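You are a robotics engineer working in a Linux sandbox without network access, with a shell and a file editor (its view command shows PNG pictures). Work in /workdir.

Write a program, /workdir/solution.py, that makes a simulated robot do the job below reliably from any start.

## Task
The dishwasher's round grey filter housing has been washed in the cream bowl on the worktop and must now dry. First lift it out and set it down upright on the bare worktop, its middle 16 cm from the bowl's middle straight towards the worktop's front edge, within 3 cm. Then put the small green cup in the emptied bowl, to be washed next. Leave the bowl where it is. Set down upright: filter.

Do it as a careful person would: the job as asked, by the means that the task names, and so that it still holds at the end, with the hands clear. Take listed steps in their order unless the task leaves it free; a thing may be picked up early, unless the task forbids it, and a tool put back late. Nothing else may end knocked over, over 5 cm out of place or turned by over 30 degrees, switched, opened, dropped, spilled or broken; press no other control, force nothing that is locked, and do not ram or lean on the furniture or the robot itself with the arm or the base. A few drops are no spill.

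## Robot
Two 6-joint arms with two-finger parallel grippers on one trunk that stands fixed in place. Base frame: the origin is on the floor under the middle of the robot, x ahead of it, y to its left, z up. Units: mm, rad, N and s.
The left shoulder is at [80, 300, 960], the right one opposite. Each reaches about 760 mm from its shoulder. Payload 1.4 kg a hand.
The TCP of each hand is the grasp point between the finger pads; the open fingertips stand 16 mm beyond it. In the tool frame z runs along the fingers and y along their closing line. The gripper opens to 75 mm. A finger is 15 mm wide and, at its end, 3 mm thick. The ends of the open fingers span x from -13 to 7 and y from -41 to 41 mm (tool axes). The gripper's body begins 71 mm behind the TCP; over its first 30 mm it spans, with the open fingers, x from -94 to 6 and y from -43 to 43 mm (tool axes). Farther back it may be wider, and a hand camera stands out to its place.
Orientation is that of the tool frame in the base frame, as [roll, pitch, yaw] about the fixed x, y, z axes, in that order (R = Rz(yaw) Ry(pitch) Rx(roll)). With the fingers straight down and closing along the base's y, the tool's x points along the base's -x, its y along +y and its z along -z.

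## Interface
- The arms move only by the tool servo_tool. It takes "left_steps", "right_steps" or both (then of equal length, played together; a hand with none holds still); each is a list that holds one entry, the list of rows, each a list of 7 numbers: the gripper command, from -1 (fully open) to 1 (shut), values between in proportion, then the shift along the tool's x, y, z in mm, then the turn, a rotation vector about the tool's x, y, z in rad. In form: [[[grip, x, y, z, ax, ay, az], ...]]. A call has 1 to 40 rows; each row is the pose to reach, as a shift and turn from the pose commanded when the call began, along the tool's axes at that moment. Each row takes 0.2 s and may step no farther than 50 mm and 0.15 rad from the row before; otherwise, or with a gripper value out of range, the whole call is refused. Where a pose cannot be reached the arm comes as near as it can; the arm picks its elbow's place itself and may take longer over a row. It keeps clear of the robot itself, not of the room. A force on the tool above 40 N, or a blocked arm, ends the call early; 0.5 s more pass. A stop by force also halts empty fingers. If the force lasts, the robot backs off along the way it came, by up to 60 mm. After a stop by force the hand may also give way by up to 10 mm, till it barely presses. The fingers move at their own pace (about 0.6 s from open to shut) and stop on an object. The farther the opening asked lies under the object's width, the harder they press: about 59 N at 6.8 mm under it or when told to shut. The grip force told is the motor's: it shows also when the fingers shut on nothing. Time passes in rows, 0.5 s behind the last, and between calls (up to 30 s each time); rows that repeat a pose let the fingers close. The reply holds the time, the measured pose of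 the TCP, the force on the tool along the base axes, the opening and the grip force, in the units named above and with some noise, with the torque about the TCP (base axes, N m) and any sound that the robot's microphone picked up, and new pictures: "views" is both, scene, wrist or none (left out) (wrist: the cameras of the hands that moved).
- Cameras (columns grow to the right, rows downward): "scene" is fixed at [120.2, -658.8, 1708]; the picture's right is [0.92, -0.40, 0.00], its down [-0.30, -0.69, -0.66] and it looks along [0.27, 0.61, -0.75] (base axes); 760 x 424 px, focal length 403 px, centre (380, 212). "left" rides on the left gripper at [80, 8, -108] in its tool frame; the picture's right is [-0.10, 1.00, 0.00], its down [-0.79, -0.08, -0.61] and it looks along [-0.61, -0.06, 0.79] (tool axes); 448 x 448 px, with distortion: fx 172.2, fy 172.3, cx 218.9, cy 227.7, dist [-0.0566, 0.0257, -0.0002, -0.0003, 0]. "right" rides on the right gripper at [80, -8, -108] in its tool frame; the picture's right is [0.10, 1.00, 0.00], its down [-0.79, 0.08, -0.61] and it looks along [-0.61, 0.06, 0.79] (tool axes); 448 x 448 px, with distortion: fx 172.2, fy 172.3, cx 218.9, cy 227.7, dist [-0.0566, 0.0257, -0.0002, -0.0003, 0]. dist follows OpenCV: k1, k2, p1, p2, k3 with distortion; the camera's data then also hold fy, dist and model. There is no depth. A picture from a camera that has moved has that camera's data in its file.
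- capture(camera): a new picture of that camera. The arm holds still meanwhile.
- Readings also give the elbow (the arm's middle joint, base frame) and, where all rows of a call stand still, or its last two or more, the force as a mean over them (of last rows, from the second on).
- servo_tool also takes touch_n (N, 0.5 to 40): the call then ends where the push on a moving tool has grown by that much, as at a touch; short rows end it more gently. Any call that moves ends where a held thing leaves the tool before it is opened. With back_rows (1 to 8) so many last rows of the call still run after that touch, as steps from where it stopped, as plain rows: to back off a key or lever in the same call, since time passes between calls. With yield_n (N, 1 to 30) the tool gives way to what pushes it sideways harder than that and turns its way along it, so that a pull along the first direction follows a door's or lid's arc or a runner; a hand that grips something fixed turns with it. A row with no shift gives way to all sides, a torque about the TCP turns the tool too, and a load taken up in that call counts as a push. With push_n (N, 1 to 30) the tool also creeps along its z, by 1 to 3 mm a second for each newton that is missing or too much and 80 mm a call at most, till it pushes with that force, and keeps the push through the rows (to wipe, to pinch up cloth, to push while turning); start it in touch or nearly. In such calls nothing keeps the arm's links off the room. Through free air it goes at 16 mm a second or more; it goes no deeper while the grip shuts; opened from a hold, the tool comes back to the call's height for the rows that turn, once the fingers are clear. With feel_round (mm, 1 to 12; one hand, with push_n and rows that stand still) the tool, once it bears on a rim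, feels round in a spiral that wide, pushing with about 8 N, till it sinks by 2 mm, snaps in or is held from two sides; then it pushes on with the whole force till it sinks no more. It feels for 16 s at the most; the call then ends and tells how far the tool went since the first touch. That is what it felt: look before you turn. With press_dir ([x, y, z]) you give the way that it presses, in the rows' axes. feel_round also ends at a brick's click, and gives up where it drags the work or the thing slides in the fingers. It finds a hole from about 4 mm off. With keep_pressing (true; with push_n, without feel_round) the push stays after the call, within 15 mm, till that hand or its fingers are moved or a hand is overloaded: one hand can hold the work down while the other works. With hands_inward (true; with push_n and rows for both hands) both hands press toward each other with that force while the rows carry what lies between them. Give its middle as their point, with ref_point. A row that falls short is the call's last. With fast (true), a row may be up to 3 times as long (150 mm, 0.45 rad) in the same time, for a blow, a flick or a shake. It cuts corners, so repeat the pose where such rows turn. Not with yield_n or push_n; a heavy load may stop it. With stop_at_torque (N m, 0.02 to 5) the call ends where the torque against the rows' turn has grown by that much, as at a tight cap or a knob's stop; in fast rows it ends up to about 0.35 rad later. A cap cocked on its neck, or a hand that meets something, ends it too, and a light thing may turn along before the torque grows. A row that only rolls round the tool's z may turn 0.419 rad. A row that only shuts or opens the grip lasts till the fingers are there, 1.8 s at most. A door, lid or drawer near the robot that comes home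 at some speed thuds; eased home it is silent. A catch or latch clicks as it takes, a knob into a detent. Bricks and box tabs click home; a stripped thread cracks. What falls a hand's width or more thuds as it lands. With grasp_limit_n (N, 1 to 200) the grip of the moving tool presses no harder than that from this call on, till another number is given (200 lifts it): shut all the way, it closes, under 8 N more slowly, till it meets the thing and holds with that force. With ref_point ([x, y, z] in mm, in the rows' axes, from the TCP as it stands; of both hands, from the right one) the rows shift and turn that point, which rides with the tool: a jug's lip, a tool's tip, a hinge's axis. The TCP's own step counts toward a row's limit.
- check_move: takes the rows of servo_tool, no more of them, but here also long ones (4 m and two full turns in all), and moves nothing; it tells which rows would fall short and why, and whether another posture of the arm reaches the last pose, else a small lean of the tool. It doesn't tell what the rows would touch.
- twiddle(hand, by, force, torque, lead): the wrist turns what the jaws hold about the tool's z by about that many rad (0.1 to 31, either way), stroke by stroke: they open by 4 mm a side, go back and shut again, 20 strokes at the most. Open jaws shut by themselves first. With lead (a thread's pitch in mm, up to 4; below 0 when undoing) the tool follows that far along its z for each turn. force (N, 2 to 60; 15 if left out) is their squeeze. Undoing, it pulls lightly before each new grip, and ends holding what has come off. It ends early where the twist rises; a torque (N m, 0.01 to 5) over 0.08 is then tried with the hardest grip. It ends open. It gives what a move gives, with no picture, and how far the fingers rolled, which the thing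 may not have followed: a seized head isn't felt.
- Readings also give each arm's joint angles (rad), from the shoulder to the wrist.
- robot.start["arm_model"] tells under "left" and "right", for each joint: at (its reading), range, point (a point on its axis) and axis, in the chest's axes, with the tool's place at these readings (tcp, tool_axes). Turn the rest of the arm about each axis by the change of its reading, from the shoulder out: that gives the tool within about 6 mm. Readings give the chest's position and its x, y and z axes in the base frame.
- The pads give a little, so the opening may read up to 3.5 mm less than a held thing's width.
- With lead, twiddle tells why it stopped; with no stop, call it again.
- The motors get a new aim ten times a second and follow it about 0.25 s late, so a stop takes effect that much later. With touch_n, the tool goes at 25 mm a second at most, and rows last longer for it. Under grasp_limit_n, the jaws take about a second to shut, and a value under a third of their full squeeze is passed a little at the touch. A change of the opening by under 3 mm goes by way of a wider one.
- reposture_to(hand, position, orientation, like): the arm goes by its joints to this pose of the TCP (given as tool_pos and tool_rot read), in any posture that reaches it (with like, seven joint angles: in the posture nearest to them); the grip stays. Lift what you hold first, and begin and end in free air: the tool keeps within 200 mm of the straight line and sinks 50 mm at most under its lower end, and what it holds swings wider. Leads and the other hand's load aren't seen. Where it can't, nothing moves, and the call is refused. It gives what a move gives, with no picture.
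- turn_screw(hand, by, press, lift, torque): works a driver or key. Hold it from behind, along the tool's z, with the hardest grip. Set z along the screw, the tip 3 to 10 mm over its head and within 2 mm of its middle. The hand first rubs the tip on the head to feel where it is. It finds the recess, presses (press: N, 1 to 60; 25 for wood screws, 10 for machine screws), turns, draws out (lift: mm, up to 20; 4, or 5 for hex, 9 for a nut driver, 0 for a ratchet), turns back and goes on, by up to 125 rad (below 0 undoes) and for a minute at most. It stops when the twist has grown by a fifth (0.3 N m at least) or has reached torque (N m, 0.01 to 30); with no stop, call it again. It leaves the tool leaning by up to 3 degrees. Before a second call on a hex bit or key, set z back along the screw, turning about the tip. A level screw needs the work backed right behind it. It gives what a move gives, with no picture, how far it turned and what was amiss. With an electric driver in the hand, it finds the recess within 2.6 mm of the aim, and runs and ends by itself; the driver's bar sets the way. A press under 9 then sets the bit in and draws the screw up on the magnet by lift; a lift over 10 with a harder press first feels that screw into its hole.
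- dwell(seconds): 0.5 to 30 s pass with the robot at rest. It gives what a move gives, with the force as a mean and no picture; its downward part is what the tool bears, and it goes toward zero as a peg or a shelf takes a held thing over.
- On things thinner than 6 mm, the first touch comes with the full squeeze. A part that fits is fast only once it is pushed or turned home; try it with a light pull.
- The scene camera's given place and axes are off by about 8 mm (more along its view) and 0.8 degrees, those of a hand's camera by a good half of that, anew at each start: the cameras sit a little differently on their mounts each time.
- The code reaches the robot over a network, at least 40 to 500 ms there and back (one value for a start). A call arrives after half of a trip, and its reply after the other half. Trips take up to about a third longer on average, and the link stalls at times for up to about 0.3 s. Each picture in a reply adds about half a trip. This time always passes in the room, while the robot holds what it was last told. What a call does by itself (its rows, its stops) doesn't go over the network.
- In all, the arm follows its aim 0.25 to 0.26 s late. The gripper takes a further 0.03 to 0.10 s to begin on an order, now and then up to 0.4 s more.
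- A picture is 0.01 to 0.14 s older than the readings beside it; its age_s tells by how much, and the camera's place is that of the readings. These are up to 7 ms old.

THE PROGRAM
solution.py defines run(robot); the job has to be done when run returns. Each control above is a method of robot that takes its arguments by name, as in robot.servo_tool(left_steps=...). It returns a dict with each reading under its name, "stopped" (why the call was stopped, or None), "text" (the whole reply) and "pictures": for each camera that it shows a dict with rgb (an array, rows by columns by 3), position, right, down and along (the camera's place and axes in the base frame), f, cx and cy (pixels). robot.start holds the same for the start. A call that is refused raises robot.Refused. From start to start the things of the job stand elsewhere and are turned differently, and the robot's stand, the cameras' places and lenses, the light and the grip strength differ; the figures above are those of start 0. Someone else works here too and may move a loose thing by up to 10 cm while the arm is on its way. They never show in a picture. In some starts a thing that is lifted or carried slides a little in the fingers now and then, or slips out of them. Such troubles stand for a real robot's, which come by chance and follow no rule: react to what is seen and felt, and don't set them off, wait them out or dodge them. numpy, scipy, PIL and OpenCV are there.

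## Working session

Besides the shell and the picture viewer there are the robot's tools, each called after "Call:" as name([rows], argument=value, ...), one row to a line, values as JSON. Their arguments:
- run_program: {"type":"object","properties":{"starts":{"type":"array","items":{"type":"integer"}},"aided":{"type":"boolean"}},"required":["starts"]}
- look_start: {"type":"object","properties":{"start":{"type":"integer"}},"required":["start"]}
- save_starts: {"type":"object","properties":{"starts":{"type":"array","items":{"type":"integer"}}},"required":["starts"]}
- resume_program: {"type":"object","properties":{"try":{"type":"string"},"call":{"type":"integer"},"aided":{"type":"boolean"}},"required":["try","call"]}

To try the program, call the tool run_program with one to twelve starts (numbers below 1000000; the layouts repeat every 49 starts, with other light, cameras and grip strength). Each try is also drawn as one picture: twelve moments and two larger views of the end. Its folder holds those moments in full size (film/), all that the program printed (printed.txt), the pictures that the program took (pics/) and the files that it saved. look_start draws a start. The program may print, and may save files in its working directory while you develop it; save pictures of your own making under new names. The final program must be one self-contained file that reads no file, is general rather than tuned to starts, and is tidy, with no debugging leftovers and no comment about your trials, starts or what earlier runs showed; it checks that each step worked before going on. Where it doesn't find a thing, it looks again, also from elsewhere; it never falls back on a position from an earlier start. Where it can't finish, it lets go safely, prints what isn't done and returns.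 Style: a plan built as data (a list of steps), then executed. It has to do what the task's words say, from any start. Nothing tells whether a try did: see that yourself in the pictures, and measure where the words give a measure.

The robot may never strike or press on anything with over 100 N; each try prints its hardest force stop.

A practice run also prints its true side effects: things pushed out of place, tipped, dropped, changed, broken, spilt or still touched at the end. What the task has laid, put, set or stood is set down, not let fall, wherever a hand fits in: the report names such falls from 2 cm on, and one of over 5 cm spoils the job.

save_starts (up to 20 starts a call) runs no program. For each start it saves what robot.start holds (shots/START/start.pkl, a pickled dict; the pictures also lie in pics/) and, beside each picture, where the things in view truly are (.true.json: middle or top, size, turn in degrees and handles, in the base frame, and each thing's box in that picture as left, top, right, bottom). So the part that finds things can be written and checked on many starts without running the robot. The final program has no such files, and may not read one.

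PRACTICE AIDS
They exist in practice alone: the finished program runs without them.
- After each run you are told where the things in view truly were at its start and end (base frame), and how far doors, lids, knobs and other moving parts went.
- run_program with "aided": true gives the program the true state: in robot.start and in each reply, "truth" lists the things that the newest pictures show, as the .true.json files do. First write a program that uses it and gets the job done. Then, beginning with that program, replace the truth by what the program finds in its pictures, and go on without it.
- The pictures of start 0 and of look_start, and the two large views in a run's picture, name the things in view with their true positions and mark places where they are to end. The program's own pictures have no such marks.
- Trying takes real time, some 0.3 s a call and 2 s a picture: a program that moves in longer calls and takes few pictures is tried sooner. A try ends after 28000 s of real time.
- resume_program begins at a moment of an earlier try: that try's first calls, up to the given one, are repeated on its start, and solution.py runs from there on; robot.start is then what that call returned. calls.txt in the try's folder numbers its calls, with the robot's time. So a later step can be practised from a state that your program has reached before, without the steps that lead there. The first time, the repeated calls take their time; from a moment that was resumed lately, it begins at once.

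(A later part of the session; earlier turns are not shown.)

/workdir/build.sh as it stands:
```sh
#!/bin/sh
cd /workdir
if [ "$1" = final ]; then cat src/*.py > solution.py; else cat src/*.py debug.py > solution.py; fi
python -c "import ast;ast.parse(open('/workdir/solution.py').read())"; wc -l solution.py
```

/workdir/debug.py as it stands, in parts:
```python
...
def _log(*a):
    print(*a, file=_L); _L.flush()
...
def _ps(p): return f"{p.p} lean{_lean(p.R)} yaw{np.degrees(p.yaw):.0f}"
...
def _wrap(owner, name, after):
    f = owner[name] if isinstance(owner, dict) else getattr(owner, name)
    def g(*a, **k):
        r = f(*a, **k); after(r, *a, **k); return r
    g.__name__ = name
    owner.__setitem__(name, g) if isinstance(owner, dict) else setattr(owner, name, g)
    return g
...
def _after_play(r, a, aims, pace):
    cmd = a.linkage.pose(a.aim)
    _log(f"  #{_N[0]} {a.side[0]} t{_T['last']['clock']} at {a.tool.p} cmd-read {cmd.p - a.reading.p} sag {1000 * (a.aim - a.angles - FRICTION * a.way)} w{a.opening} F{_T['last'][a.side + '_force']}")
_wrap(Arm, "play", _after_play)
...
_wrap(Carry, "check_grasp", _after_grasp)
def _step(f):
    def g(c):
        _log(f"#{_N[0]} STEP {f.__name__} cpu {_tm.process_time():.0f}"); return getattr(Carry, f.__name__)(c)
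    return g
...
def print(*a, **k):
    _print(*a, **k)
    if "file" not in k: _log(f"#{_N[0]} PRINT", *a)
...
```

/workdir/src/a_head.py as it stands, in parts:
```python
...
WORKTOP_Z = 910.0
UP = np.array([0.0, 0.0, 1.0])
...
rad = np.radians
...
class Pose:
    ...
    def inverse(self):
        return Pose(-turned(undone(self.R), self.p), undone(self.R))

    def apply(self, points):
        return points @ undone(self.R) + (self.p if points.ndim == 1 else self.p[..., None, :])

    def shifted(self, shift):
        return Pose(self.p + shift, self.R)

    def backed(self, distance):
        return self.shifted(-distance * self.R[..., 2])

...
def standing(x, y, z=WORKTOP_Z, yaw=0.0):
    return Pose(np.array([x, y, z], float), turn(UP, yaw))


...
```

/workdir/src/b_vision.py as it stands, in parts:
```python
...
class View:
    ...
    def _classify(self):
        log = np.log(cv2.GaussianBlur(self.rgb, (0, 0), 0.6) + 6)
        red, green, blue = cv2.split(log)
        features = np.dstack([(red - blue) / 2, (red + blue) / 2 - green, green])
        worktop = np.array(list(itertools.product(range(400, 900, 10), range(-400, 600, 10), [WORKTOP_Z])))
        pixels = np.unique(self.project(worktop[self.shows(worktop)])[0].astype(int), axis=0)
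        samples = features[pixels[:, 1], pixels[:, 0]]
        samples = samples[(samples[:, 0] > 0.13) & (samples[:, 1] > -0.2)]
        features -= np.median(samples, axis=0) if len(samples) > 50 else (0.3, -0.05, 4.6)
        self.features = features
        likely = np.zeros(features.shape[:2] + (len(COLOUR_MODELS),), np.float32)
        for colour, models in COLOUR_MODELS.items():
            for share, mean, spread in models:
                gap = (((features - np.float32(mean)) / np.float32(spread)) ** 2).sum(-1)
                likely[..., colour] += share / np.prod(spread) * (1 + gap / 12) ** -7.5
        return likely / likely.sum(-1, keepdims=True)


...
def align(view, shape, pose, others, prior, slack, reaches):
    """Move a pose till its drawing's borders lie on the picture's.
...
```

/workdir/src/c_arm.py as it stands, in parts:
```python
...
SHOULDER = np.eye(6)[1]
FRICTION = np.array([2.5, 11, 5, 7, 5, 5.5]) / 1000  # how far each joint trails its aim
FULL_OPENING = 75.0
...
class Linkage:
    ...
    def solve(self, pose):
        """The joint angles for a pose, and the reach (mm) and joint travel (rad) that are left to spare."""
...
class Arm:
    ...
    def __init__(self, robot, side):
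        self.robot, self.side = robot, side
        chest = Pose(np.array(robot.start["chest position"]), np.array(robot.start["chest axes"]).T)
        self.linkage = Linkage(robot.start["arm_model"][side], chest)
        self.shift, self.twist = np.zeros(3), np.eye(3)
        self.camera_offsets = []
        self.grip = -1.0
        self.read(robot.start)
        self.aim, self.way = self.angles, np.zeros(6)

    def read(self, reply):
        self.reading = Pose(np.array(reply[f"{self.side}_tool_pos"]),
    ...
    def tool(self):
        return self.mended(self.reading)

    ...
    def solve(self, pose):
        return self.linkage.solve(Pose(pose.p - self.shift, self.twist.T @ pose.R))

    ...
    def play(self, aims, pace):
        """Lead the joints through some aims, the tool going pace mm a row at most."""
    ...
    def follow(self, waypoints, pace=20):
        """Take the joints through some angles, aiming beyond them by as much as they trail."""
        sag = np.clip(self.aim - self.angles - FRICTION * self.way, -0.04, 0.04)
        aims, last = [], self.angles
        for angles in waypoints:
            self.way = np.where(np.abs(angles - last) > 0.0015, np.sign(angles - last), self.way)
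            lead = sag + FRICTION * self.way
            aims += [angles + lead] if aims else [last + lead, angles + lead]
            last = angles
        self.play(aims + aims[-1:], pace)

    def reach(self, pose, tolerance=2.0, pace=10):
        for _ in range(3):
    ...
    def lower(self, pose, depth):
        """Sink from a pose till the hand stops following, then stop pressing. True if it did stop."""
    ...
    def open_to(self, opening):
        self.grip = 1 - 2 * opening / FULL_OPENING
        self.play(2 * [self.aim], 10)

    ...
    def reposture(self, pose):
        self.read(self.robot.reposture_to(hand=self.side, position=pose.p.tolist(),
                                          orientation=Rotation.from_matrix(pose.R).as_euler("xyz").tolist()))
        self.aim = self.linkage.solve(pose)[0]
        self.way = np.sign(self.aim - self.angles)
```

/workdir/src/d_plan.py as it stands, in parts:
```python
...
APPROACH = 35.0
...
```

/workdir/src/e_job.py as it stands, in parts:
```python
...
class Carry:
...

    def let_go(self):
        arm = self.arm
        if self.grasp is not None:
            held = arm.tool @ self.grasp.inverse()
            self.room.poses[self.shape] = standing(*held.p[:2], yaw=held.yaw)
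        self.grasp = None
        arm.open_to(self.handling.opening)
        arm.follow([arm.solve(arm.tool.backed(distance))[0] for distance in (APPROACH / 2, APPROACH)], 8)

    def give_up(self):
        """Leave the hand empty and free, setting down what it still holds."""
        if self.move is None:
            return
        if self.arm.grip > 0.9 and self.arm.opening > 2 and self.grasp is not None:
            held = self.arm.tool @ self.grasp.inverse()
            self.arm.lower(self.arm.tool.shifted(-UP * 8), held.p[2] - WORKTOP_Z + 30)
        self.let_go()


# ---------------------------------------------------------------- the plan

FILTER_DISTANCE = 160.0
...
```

```bash
cd /workdir; python - <<'EOF'
import re
p='src/c_arm.py'; s=open(p).read()
s=s.replace("FRICTION = np.array([2.5, 11, 5, 7, 5, 5.5]) / 1000","FRICTION = np.array([3, 11, 3, 3, 4, 4]) / 1000")
s=s.replace("""        self.aim, self.way = self.angles, np.zeros(6)

    def read(""","""        self.aim, self.way, self.sag = self.angles, np.zeros(6), np.zeros(6)

    def read(""")
s=s.replace("""        sag = np.clip(self.aim - self.angles - FRICTION * self.way, -0.04, 0.04)
        aims, last""","""        aims, last""")
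s=s.replace("""            lead = sag + FRICTION * self.way
""","""            lead = self.sag + FRICTION * self.way
""")
s=s.replace("""        self.play(aims + aims[-1:], pace)
""","""        self.play(aims + aims[-1:], pace)
        self.sag = np.clip(self.sag + 0.4 * (last - self.angles), -0.03, 0.03)
""")
s=s.replace("""        self.way = np.sign(self.aim - self.angles)
""","""        self.way, self.sag = np.sign(self.aim - self.angles), np.zeros(6)
""")
open(p,'w').write(s)
p='src/b_vision.py'; s=open(p).read()
s=s.replace("        self.features = features\n","")
open(p,'w').write(s)
p='src/e_job.py'; s=open(p).read()
old=s[s.index("    def let_go(self):"):s.index("    def give_up(self):")]
new='''    def let_go(self):
        """Open, see where the thing settles, and centre the fingers on it before drawing them back."""
        arm, shape = self.arm, self.shape
        arm.open_to(self.handling.opening)
        view, held = arm.view(), arm.tool @ self.grasp.inverse()
        self.grasp = None
        seen = align(view, shape, held, arm.parts + self.obstacles, held, (8, 8, rad(6)), (8, 6, 4, 3, 3, 3))
        self.room.poses[shape] = standing(*seen.p[:2], yaw=seen.yaw)
        aside = arm.tool.inverse().apply(seen.apply(self.move.grasp.p))[1]
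        self.withdraw(arm.tool.shifted(np.clip(aside, -10, 10) * arm.tool.R[:, 1]))

    def withdraw(self, tool):
        self.arm.follow([self.arm.solve(tool.backed(distance))[0] for distance in (0, APPROACH / 2, APPROACH)], 8)

'''
s=s.replace(old,new)
s=s.replace("""            self.arm.lower(self.arm.tool.shifted(-UP * 8), held.p[2] - WORKTOP_Z + 30)
        self.let_go()
""","""            self.arm.lower(self.arm.tool.shifted(-UP * 8), held.p[2] - WORKTOP_Z + 30)
            self.let_go()
        else:
            self.arm.open_to(self.handling.opening)
            self.withdraw(self.arm.tool)
""")
open(p,'w').write(s)
p='debug.py'; s=open(p).read()
s=s.replace('''def _step(f):''','''_wrap(Carry, "withdraw", lambda r, c, tool: _log(f"  #{_N[0]} withdrawn, end err {tool.inverse().apply(c.arm.tool.p)} from {tool.p} {_ps(c.room.poses[c.shape])}"))
def _step(f):''')
s=s.replace("sag {1000 * (a.aim - a.angles - FRICTION * a.way)}","sag {1000 * a.sag}")
open(p,'w').write(s)
EOF
./build.sh
```

```text
1201 solution.py
```

Call:
run_program(starts=[22,0,1,2], aided=true)

```text
start 22: the program ran to its end; ended at 155 s after 82 calls; force stops 0; side effects: none; picture: runs/013_start22/film.png
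truly, at the start (base frame, mm): dishwasher filter middle [620.0, 165.0, 968.0], turned -90.0 degrees; kitchen unit worktop top [689.0, 383.0, 910.0], turned -90.0 degrees; used espresso cup middle [483.0, -70.0, 938.0], turned -101.0 degrees; used cereal bowl middle [620.0, 165.0, 944.0], turned -90.0 degrees; dishwasher start button middle [349.0, -170.0, 828.0], slid to -0.0 (shut 0.0, open 3.0); dishwasher program button middle [349.0, -50.0, 828.0], slid to -0.0 (shut 0.0, open 3.0)
truly, at the end (base frame, mm): dishwasher filter middle [458.0, 161.0, 954.0], turned -95.0 degrees; kitchen unit worktop top [689.0, 383.0, 910.0], turned -90.0 degrees; used espresso cup middle [628.0, 150.0, 946.0], turned -84.0 degrees; used cereal bowl middle [620.0, 165.0, 944.0], turned -90.0 degrees
truly, parts that move: dishwasher start button slides from 0 (shut) to 3 (open) mm: -0 at the start, -0 to -0 on the way, -0 at the end; dishwasher program button slides from 0 (shut) to 3 (open) mm: -0 at the start, -0 to -0 on the way, -0 at the end
Done.

start 0: the program ran to its end; ended at 137 s after 85 calls; force stops 0; side effects: none; picture: runs/013_start0/film.png
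truly, at the start (base frame, mm): dishwasher filter middle [585.0, 50.0, 968.0], turned -90.0 degrees; kitchen unit worktop top [689.0, 183.0, 910.0], turned -90.0 degrees; used espresso cup middle [550.0, -202.0, 938.0], turned -85.0 degrees; used cereal bowl middle [585.0, 50.0, 944.0], turned -90.0 degrees; dishwasher start button middle [349.0, -370.0, 828.0], slid to -0.0 (shut 0.0, open 3.0); dishwasher program button middle [349.0, -250.0, 828.0], slid to -0.0 (shut 0.0, open 3.0); dishwasher power button middle [349.0, -40.0, 828.0], slid to -0.0 (shut 0.0, open 3.0); used mug middle [500.0, 652.0, 957.0], turned -90.0 degrees; cutlery drawer middle [601.0, 454.0, 751.0], slid to 0.0 (shut 0.0, open 420.0)
truly, at the end (base frame, mm): dishwasher filter middle [425.0, 45.0, 954.0], turned -119.0 degrees; kitchen unit worktop top [689.0, 183.0, 910.0], turned -90.0 degrees; used espresso cup middle [588.0, 45.0, 946.0], turned -100.0 degrees; used cereal bowl middle [585.0, 50.0, 944.0], turned -90.0 degrees; dishwasher start button middle [349.0, -370.0, 828.0], slid to -0.0 (shut 0.0, open 3.0); dishwasher program button middle [349.0, -250.0, 828.0], slid to -0.0 (shut 0.0, open 3.0); used mug middle [500.0, 652.0, 957.0], turned -90.0 degrees
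truly, parts that move: dishwasher start button slides from 0 (shut) to 3 (open) mm: -0 at the start, -0 to -0 on the way, -0 at the end; dishwasher program button slides from 0 (shut) to 3 (open) mm: -0 at the start, -0 to -0 on the way, -0 at the end; dishwasher power button slides from 0 (shut) to 3 (open) mm: -0 at the start, -0 to -0 on the way, -0 at the end; cutlery drawer slides from 0 (shut) to 420 (open) mm: 0 at the start, 0 to 0 on the way, 0 at the end
Done.

start 1: the program ran to its end; ended at 198 s after 107 calls; force stops 0; side effects: none; picture: runs/013_start1/film.png
truly, at the start (base frame, mm): dishwasher filter middle [546.0, 150.0, 968.0], turned -90.0 degrees; kitchen unit worktop top [689.0, 283.0, 910.0], turned -90.0 degrees; used espresso cup middle [533.0, -144.0, 938.0], turned 172.0 degrees; used cereal bowl middle [546.0, 150.0, 944.0], turned -90.0 degrees; dishwasher start button middle [349.0, -270.0, 828.0], slid to -0.0 (shut 0.0, open 3.0); dishwasher power button middle [349.0, 60.0, 828.0], slid to -0.0 (shut 0.0, open 3.0); dishwasher program button middle [349.0, -150.0, 828.0], slid to -0.0 (shut 0.0, open 3.0); tall beer glass middle [685.0, -440.0, 1032.0], turned -90.0 degrees
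truly, at the end (base frame, mm): dishwasher filter middle [398.0, 153.0, 954.0], turned -93.0 degrees; kitchen unit worktop top [689.0, 283.0, 910.0], turned -90.0 degrees; used espresso cup middle [540.0, 148.0, 946.0], turned -180.0 degrees; used cereal bowl middle [546.0, 150.0, 944.0], turned -90.0 degrees; dishwasher start button middle [349.0, -270.0, 828.0], slid to -0.0 (shut 0.0, open 3.0); used mug middle [500.0, 752.0, 957.0], turned -90.0 degrees
truly, parts that move: dishwasher start button slides from 0 (shut) to 3 (open) mm: -0 at the start, -0 to -0 on the way, -0 at the end; dishwasher power button slides from 0 (shut) to 3 (open) mm: -0 at the start, -0 to -0 on the way, -0 at the end; dishwasher program button slides from 0 (shut) to 3 (open) mm: -0 at the start, -0 to -0 on the way, -0 at the end
Setback: the left arm stopped short: stopped in row 9 (left hand): the held thing left the tool; the commanded pose is now the measured one
Done.

start 2: the program ran to its end; ended at 135 s after 80 calls; force stops 0; side effects: sump/cap tipped; sump/cap was dropped, not set down; picture: runs/013_start2/film.png
truly, at the start (base frame, mm): dishwasher filter middle [670.0, 235.0, 968.0], turned -90.0 degrees; used espresso cup middle [507.0, -15.0, 938.0], turned -8.0 degrees; used cereal bowl middle [670.0, 235.0, 944.0], turned -90.0 degrees; dishwasher start button middle [399.0, -270.0, 828.0], slid to -0.0 (shut 0.0, open 3.0); dishwasher power button middle [399.0, 60.0, 828.0], slid to -0.0 (shut 0.0, open 3.0); used teaspoon middle [715.0, -210.0, 917.0], turned -82.0 degrees; cutlery drawer middle [651.0, 554.0, 751.0], slid to 0.0 (shut 0.0, open 420.0)
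truly, at the end (base frame, mm): dishwasher filter middle [341.0, -149.0, 40.0], turned 29.0 degrees; kitchen unit worktop top [739.0, 283.0, 910.0], turned -90.0 degrees; used espresso cup middle [507.0, -15.0, 938.0], turned -8.0 degrees; used cereal bowl middle [670.0, 235.0, 944.0], turned -90.0 degrees; dishwasher start button middle [399.0, -270.0, 828.0], slid to -0.0 (shut 0.0, open 3.0)
truly, parts that move: dishwasher start button slides from 0 (shut) to 3 (open) mm: -0 at the start, -0 to -0 on the way, -0 at the end; dishwasher power button slides from 0 (shut) to 3 (open) mm: -0 at the start, -0 to -0 on the way, -0 at the end; cutlery drawer slides from 0 (shut) to 420 (open) mm: 0 at the start, 0 to 0 on the way, 0 at the end
Setback: no hand can take the filter to its place
Setback: no hand can take the filter to its place
Setback: no hand can take the filter to its place
Setback: no hand can take the filter to its place
Setback: no hand can take the filter to its place
Setback: no hand can take the filter to its place
Setback: no hand can take the filter to its place
Setback: no hand can take the filter to its place
Not done: stand the filter on the worktop in front of the bowl
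Not done: put the cup in the bowl
```

```bash
cd /workdir; cut -c1-230 runs/013_start2/trace.txt | head -75
```

```text
  #3 truth [('filter', [670.0, 235.0, 968.0], -90.0, 0), ('cup', [507.0, -15.0, 938.0], -8.0, 0), ('bowl', [670.0, 235.0, 944.0], -90.0, 0)]
  #3 search bowl r420 fit 0.72 d[128.5 215.2   3.3] [678.6 245.5 913.3] lean[ 0.4 -0.2] yaw-0
  #3 search filter r20 fit 0.81 d[ 0.1 -0.3  0.2] [678.6 245.1 927.4] lean[ 0.4 -0.1] yaw-90
  #3 search cup r20 fit 0.00 d[0. 0. 0.] [678.6 245.5 920.3] lean[ 0.4 -0.2] yaw-0
  #3 search cup r420 fit 0.78 d[-44.6 -34.9  -0.2] [505.4  -4.9 909.8] lean[-0.1  0. ] yaw-11
#5 SURVEY {'bowl': '[678.6 245.5 910. ] lean[0. 0.] yaw-0', 'filter': '[678.6 245.1 924. ] lean[0. 0.] yaw-90', 'cup': '[505.4  -4.9 910. ] lean[0. 0.] yaw-11'}
#5 STEP choose cpu 1
  choose filter left cost 0.11 az-14 t46 r35 -> az-14 t46 r177 place [518.6 245.5 910. ] lean[0. 0.] yaw-90
#5 STEP look_from_above cpu 2
  #6 l t8.8 at [ 244.4  455.2 1088.9] cmd-read [-0.6 -0.8  1.1] sag [0. 0. 0. 0. 0. 0.] w75.1 F[-0.1, -0.2, -1.6]
  #7 l t14.9 at [ 638.8  251.9 1102.8] cmd-read [ 2.4 -1.2 -2.4] sag [0. 0. 0. 0. 0. 0.] w75.1 F[-5.9, 1.4, -2.8]
  #8 l t16.5 at [ 639.8  254.1 1107.7] cmd-read [-1.4  1.1  5.7] sag [-1.2 -1.1  0.4 -1.5 -0.5  0.2] w75.1 F[2.6, -1.0, -0.6]
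  #9 truth [('filter', [670.0, 235.0, 968.0], -90.0, 0), ('cup', [507.0, -15.0, 938.0], -8.0, 0), ('bowl', [670.0, 235.0, 944.0], -90.0, 0)]
  #9 mount 0.38 [ 1.4 -1.8 -1.5]
  #9 search bowl r45 fit 0.79 d[-2.5 -9.2 18.5] [678.3 237.4 928.6] lean[ 2.  -3.8] yaw-0
  #9 sight filter moved False shift [ 12.1  14.2 -17.1] twist [-2.   3.8  0. ] [678.3 246.3 925.9] lean[-0.7 -0.4] yaw-92
  choose filter left cost 0.08 az-16 t46 r53 -> az-14 t46 r188 place [518.6 245.5 910. ] lean[0. 0.] yaw-90
#9 STEP close_in cpu 2
  #10 l t20.6 at [ 651.4  268.3 1089.5] cmd-read [-0.9  1.1  6.8] sag [-0.9 -1.6  4.  -2.1 -1.1  0.8] w24.1 F[-0.9, 0.5, -1.4]
  #11 l t22.8 at [ 644.3  255.8 1053.3] cmd-read [-0.8  0.5  6. ] sag [-0.9 -1.6  4.  -2.1 -1.1  0.8] w24.1 F[-0.4, 1.7, -0.6]
     reach err [-0.7 -1.  -1. ] [-0.1 -0.1 -0.1]
  #12 truth [('filter', [670.0, 235.0, 968.0], -90.0, 0), ('cup', [507.0, -15.0, 938.0], -8.0, 0), ('bowl', [670.0, 235.0, 944.0], -90.0, 0)]
  #12 search bowl r20 fit 0.88 d[ 1.  -2.9 -1.6] [679.5 242.3 908.4] lean[-0.5  0.1] yaw0
  #12 sight filter moved False shift [ 10.9  16.1 -15.5] twist [-1.5  3.7  0. ] [678.1 246.2 925.9] lean[-0.8 -0.3] yaw-92
  #13 l t26.7 at [ 654.4  253.8 1028.6] cmd-read [ 1.5 -1.8 -7. ] sag [-1.5  0.2 -0.5  1.4 -0.7  0. ] w24.1 F[-2.1, 0.6, 1.2]
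     reach err [-0.9  0.  -0.4] [ 0.1 -0.  -0. ]
  #14 truth [('filter', [670.0, 235.0, 968.0], -90.0, 0), ('cup', [507.0, -15.0, 938.0], -8.0, 0), ('bowl', [670.0, 235.0, 944.0], -90.0, 0)]
  #14 search bowl r20 fit 0.84 d[ 0.2  0.3 -1.3] [678.7 245.8 908.7] lean[-0.1  0.1] yaw0
  #14 sight filter moved False shift [ 10.7  15.7 -14.2] twist [-1.4  3.6  0. ] [678.1 245.8 925.3] lean[-1. -0.] yaw-92
  #15 l t30.4 at [ 665.   251.3 1018.4] cmd-read [ 1.3 -2.1 -3.3] sag [-1.7  1.9 -3.8  2.8 -0.9  0.5] w24.1 F[-6.9, 1.8, -2.4]
     reach err [ 0.4  0.2 -1.4] [0.2 0.1 0.1]
  #16 l t32.4 at [ 675.3  249.2 1004.4] cmd-read [ 2.8 -3.7 -1. ] sag [-2.   0.7 -3.9  3.5 -2.5  0.8] w24.1 F[-5.3, 1.3, -0.8]
  #17 l t34.0 at [ 677.6  247.4 1008.2] cmd-read [ 1.1 -2.6 -3.5] sag [-1.2  0.6 -6.1  1.4 -2.9  2.1] w24.1 F[2.2, -0.5, 1.6]
     reach err [ 0.9 -0.1  0.5] [-0.2 -0.3  0.2]
#17 STEP grip cpu 3
  #18 l t35.7 at [ 677.7  246.9 1007.8] cmd-read [ 1.  -2.1 -3.1] sag [-1.2  0.4 -6.4  4.2 -3.   0.6] w6.6 F[-0.8, 0.0, -0.2]
#18 STEP bring cpu 3
  #19 l t40.3 at [ 501.1  249.3 1063.6] cmd-read [ 1.   0.1 11.1] sag [-1.2  0.4 -6.4  4.2 -3.   0.6] w6.6 F[3.7, 0.3, 1.2]
  #20 truth [('filter', [500.0, 235.0, 1023.0], -88.0, 8), ('cup', [507.0, -15.0, 938.0], -8.0, 0), ('bowl', [670.0, 235.0, 944.0], -90.0, 0)]
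  #20 in hand [  5.4 -27.2  27.8] planned [  4.7 -27.2  28.8] turn [ 0.8 -0.4 -0.4] [512.7 245.4 982.6] lean[-3.5 -7.5] yaw-90
#20 STEP set_down cpu 3
  #21 l t44.8 at [ 513.9  244.7 1004.3] cmd-read [ 3.4 -0.4  3.2] sag [-0.7 -2.4 -2.  -9.9  0.6 -2.2] w6.6 F[-0.2, 0.4, 1.2]
  #22 l t46.7 at [ 516.3  244.5 1021.5] cmd-read [ 4.  -0.6  7.1] sag [ -1.1  -4.3  -3.6 -11.6   1.5  -2.4] w6.6 F[-2.5, 1.1, -2.6]
  #23 l t48.3 at [ 516.1  244.7 1024.8] cmd-read [ 2.6 -0.2 15.4] sag [-0.7 -5.3 -8.3 -9.   3.5 -2.8] w6.6 F[1.2, 0.7, -2.3]
     reach err [-1.1  0.1 -1.9] [ 0.2  0.6 -0.2]
  #24 l t50.3 at [ 517.3  244.7 1010.9] cmd-read [ 3.4 -0.8  1.8] sag [ -0.8  -6.   -7.8 -13.    4.   -2. ] w6.6 F[-0.4, 0.0, 1.4]
  #25 l t51.6 at [ 517.7  244.8 1006.8] cmd-read [ 3.  -0.9  1.9] sag [ -1.1  -5.9  -6.2 -14.4   2.9  -2.7] w6.6 F[-0.7, 0.2, 0.3]
  #26 l t53.0 at [ 516.8  244.5 1002.5] cmd-read [ 3.8 -0.5  2.1] sag [ -1.1  -5.9  -6.2 -14.4   2.9  -2.7] w6.6 F[0.0, -0.3, 0.6]
  #27 l t54.5 at [517.4 244.3 999.1] cmd-read [ 3.2 -0.3  1.5] sag [ -1.1  -5.9  -6.2 -14.4   2.9  -2.7] w6.6 F[0.4, 0.0, 0.7]
  #28 l t55.8 at [517.  244.3 994. ] cmd-read [ 3.6 -0.3  2.6] sag [ -1.1  -5.9  -6.2 -14.4   2.9  -2.7] w6.6 F[-0.9, -0.2, 0.9]
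  #29 l t57.2 at [519.2 243.9 993.9] cmd-read [ 1.4  0.1 -1.3] sag [ -1.1  -5.9  -6.2 -14.4   2.9  -2.7] w6.6 F[-2.1, 1.3, 1.4]
  #30 l t58.6 at [520.6 243.6 994.2] cmd-read [-0.   0.4 -5.6] sag [ -1.1  -5.9  -6.2 -14.4   2.9  -2.7] w6.6 F[0.2, 0.0, 1.9]
  #31 l t60.1 at [520.9 243.1 994.5] cmd-read [ 2.9 -0.2  1.5] sag [ -1.1  -5.9  -6.2 -14.4   2.9  -2.7] w6.6 F[-4.1, 0.9, -1.0]
#31 STEP let_go cpu 3
  #32 l t61.7 at [522.6 242.6 996.9] cmd-read [ 1.2  0.3 -0.9] sag [ -1.1  -5.9  -6.2 -14.4   2.9  -2.7] w23.7 F[-0.9, -0.2, 0.2]
  #33 truth [('filter', [516.0, 231.0, 954.0], -87.0, 0), ('cup', [507.0, -15.0, 938.0], -8.0, 0), ('bowl', [670.0, 235.0, 944.0], -90.0, 0)]
  #34 l t66.3 at [ 497.4  248.5 1022.6] cmd-read [-1.4  0.1  6. ] sag [ -1.1  -5.9  -6.2 -14.4   2.9  -2.7] w23.7 F[4.2, 0.1, 1.0]
  #34 withdrawn, end err [ -0.3   4.9 -36.4] from [520.8 242.6 994.9] [523.  243.3 910. ] lean[0. 0.] yaw-90
  #35 !! None ['clock: 72.7', 'heard: thud, thud, thud']
  #35 l t72.7 at [ 241.3  458.7 1106.4] cmd-read [-1.8 -0.7  3.3] sag [ -1.1  -5.2  -4.5 -10.    1.4  -3.1] w23.7 F[0.4, -0.2, -1.1]
  #38 truth [('filter', [341.0, -149.0, 40.0], 29.0, 87), ('cup', [507.0, -15.0, 938.0], -8.0, 0), ('bowl', [670.0, 235.0, 944.0], -90.0, 0)]
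  #38 search bowl r130 fit 0.92 d[0.5 0.7 3.3] [679.4 246.6 913.3] lean[ 0.7 -0.5] yaw0
  #38 search filter r20 fit 0.06 d[4.8 0.8 0.2] [684.1 247.4 927.4] lean[ 0.8 -0.5] yaw-67
  #38 search filter r130 fit 0.03 d[161.8  28.5   0.3] [684.7 271.9 910.3] lean[0.1 0. ] yaw-42
  #38 search filter r420 fit 0.43 d[482.5 247.2  -0.4] [1032.4  277.1  909.6] lean[-0.1  0.2] yaw-51
  #38 search cup r20 fit 0.00 d[0. 0. 0.] [679.4 246.6 920.3] lean[ 0.7 -0.5] yaw0
  #38 search cup r130 fit 0.77 d[-1.1  0.6 -0.4] [504.2  -4.4 909.6] lean[-0.1  0. ] yaw-15
#40 SURVEY {'bowl': '[679.4 246.6 910. ] lean[0. 0.] yaw0', 'filter': '[1032.4  277.1  910. ] lean[0. 0.] yaw-51', 'cup': '[504.2  -4.4 910. ] lean[0. 0.] yaw-15'}
#40 STEP choose cpu 4
#40 PRINT Setback: no hand can take the filter to its place
  #43 truth [('filter', [341.0, -149.0, 40.0], 29.0, 87), ('cup', [507.0, -15.0, 938.0], -8.0, 0), ('bowl', [670.0, 235.0, 944.0], -90.0, 0)]
  #43 search bowl r130 fit 0.93 d[-0.5 -0.3  3.2] [679.1 246.7 913.2] lean[ 0.7 -0.5] yaw0
  #43 search filter r20 fit 0.07 d[5. 2. 0.] [684.2 248.7 927.2] lean[ 0.7 -0.5] yaw-64
  #43 search filter r130 fit 0.45 d[-2.7 -4.5 -0.5] [1029.6  272.6  909.5] lean[-0.   0.1] yaw-41
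  #43 search cup r20 fit 0.00 d[0. 0. 0.] [679.1 246.7 920.2] lean[ 0.7 -0.5] yaw0
```

View /workdir/runs/013_start2/film.png

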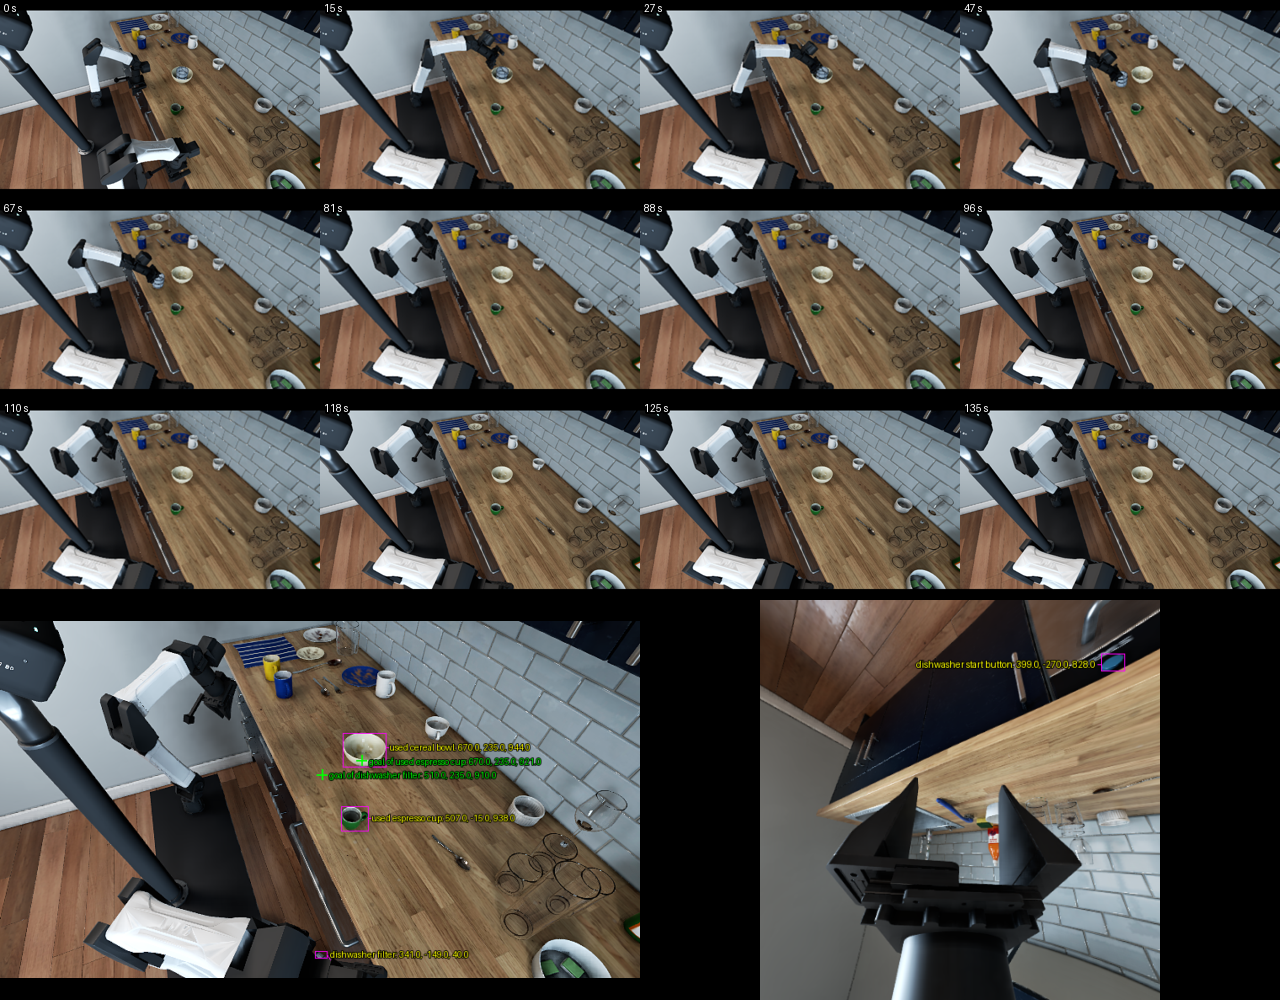

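```bash
cd /workdir; ls runs/013_start2/film runs/013_start2/pics | head -50; python - <<'EOF'
import cv2,glob,numpy as np
f=sorted(glob.glob('/workdir/runs/013_start2/film/*'))
a=[cv2.imread(x) for x in f[3:5]]
print([x.shape for x in a])
h,w=a[0].shape[:2]; k=w/320
ims=[cv2.resize(a[0][int(45*k):int(95*k),int(130*k):int(180*k)],(600,600),interpolation=cv2.INTER_CUBIC),cv2.resize(a[1][int(45*k):int(95*k),int(130*k):int(180*k)],(600,600),interpolation=cv2.INTER_CUBIC)]
p=sorted(glob.glob('/workdir/runs/013_start2/pics/*left.png'))
print(p)
ims.append(cv2.resize(cv2.imread([x for x in p][-1] if len(p)<7 else p[5])[130:380,100:350],(600,600),interpolation=cv2.INTER_CUBIC))
cv2.imwrite('/workdir/view/z.png',np.hstack(ims))
EOF
```

```text
runs/013_start2/film:
00_0s.png
01_15s.png
02_27s.png
03_47s.png
04_67s.png
05_81s.png
06_88s.png
07_96s.png
08_110s.png
09_118s.png
10_125s.png
11_135s.png

runs/013_start2/pics:
000_left.json
000_left.png
000_right.json
000_right.png
000_scene.json
000_scene.png
003_scene.json
003_scene.png
011_left.json
011_left.png
015_left.json
015_left.png
018_left.json
018_left.png
026_left.json
026_left.png
042_left.json
042_left.png
049_scene.json
049_scene.png
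055_scene.json
055_scene.png
061_scene.json
061_scene.png
067_scene.json
067_scene.png
073_scene.json
073_scene.png
079_scene.json
079_scene.png
085_scene.json
085_scene.png
091_scene.json
091_scene.png
097_scene.json
[(400, 640, 3), (400, 640, 3)]
['/workdir/runs/013_start2/pics/000_left.png', '/workdir/runs/013_start2/pics/011_left.png', '/workdir/runs/013_start2/pics/015_left.png', '/workdir/runs/013_start2/pics/018_left.png', '/workdir/runs/013_start2/pics/026_left.png', '/workdir/runs/013_start2/pics/042_left.png']
```

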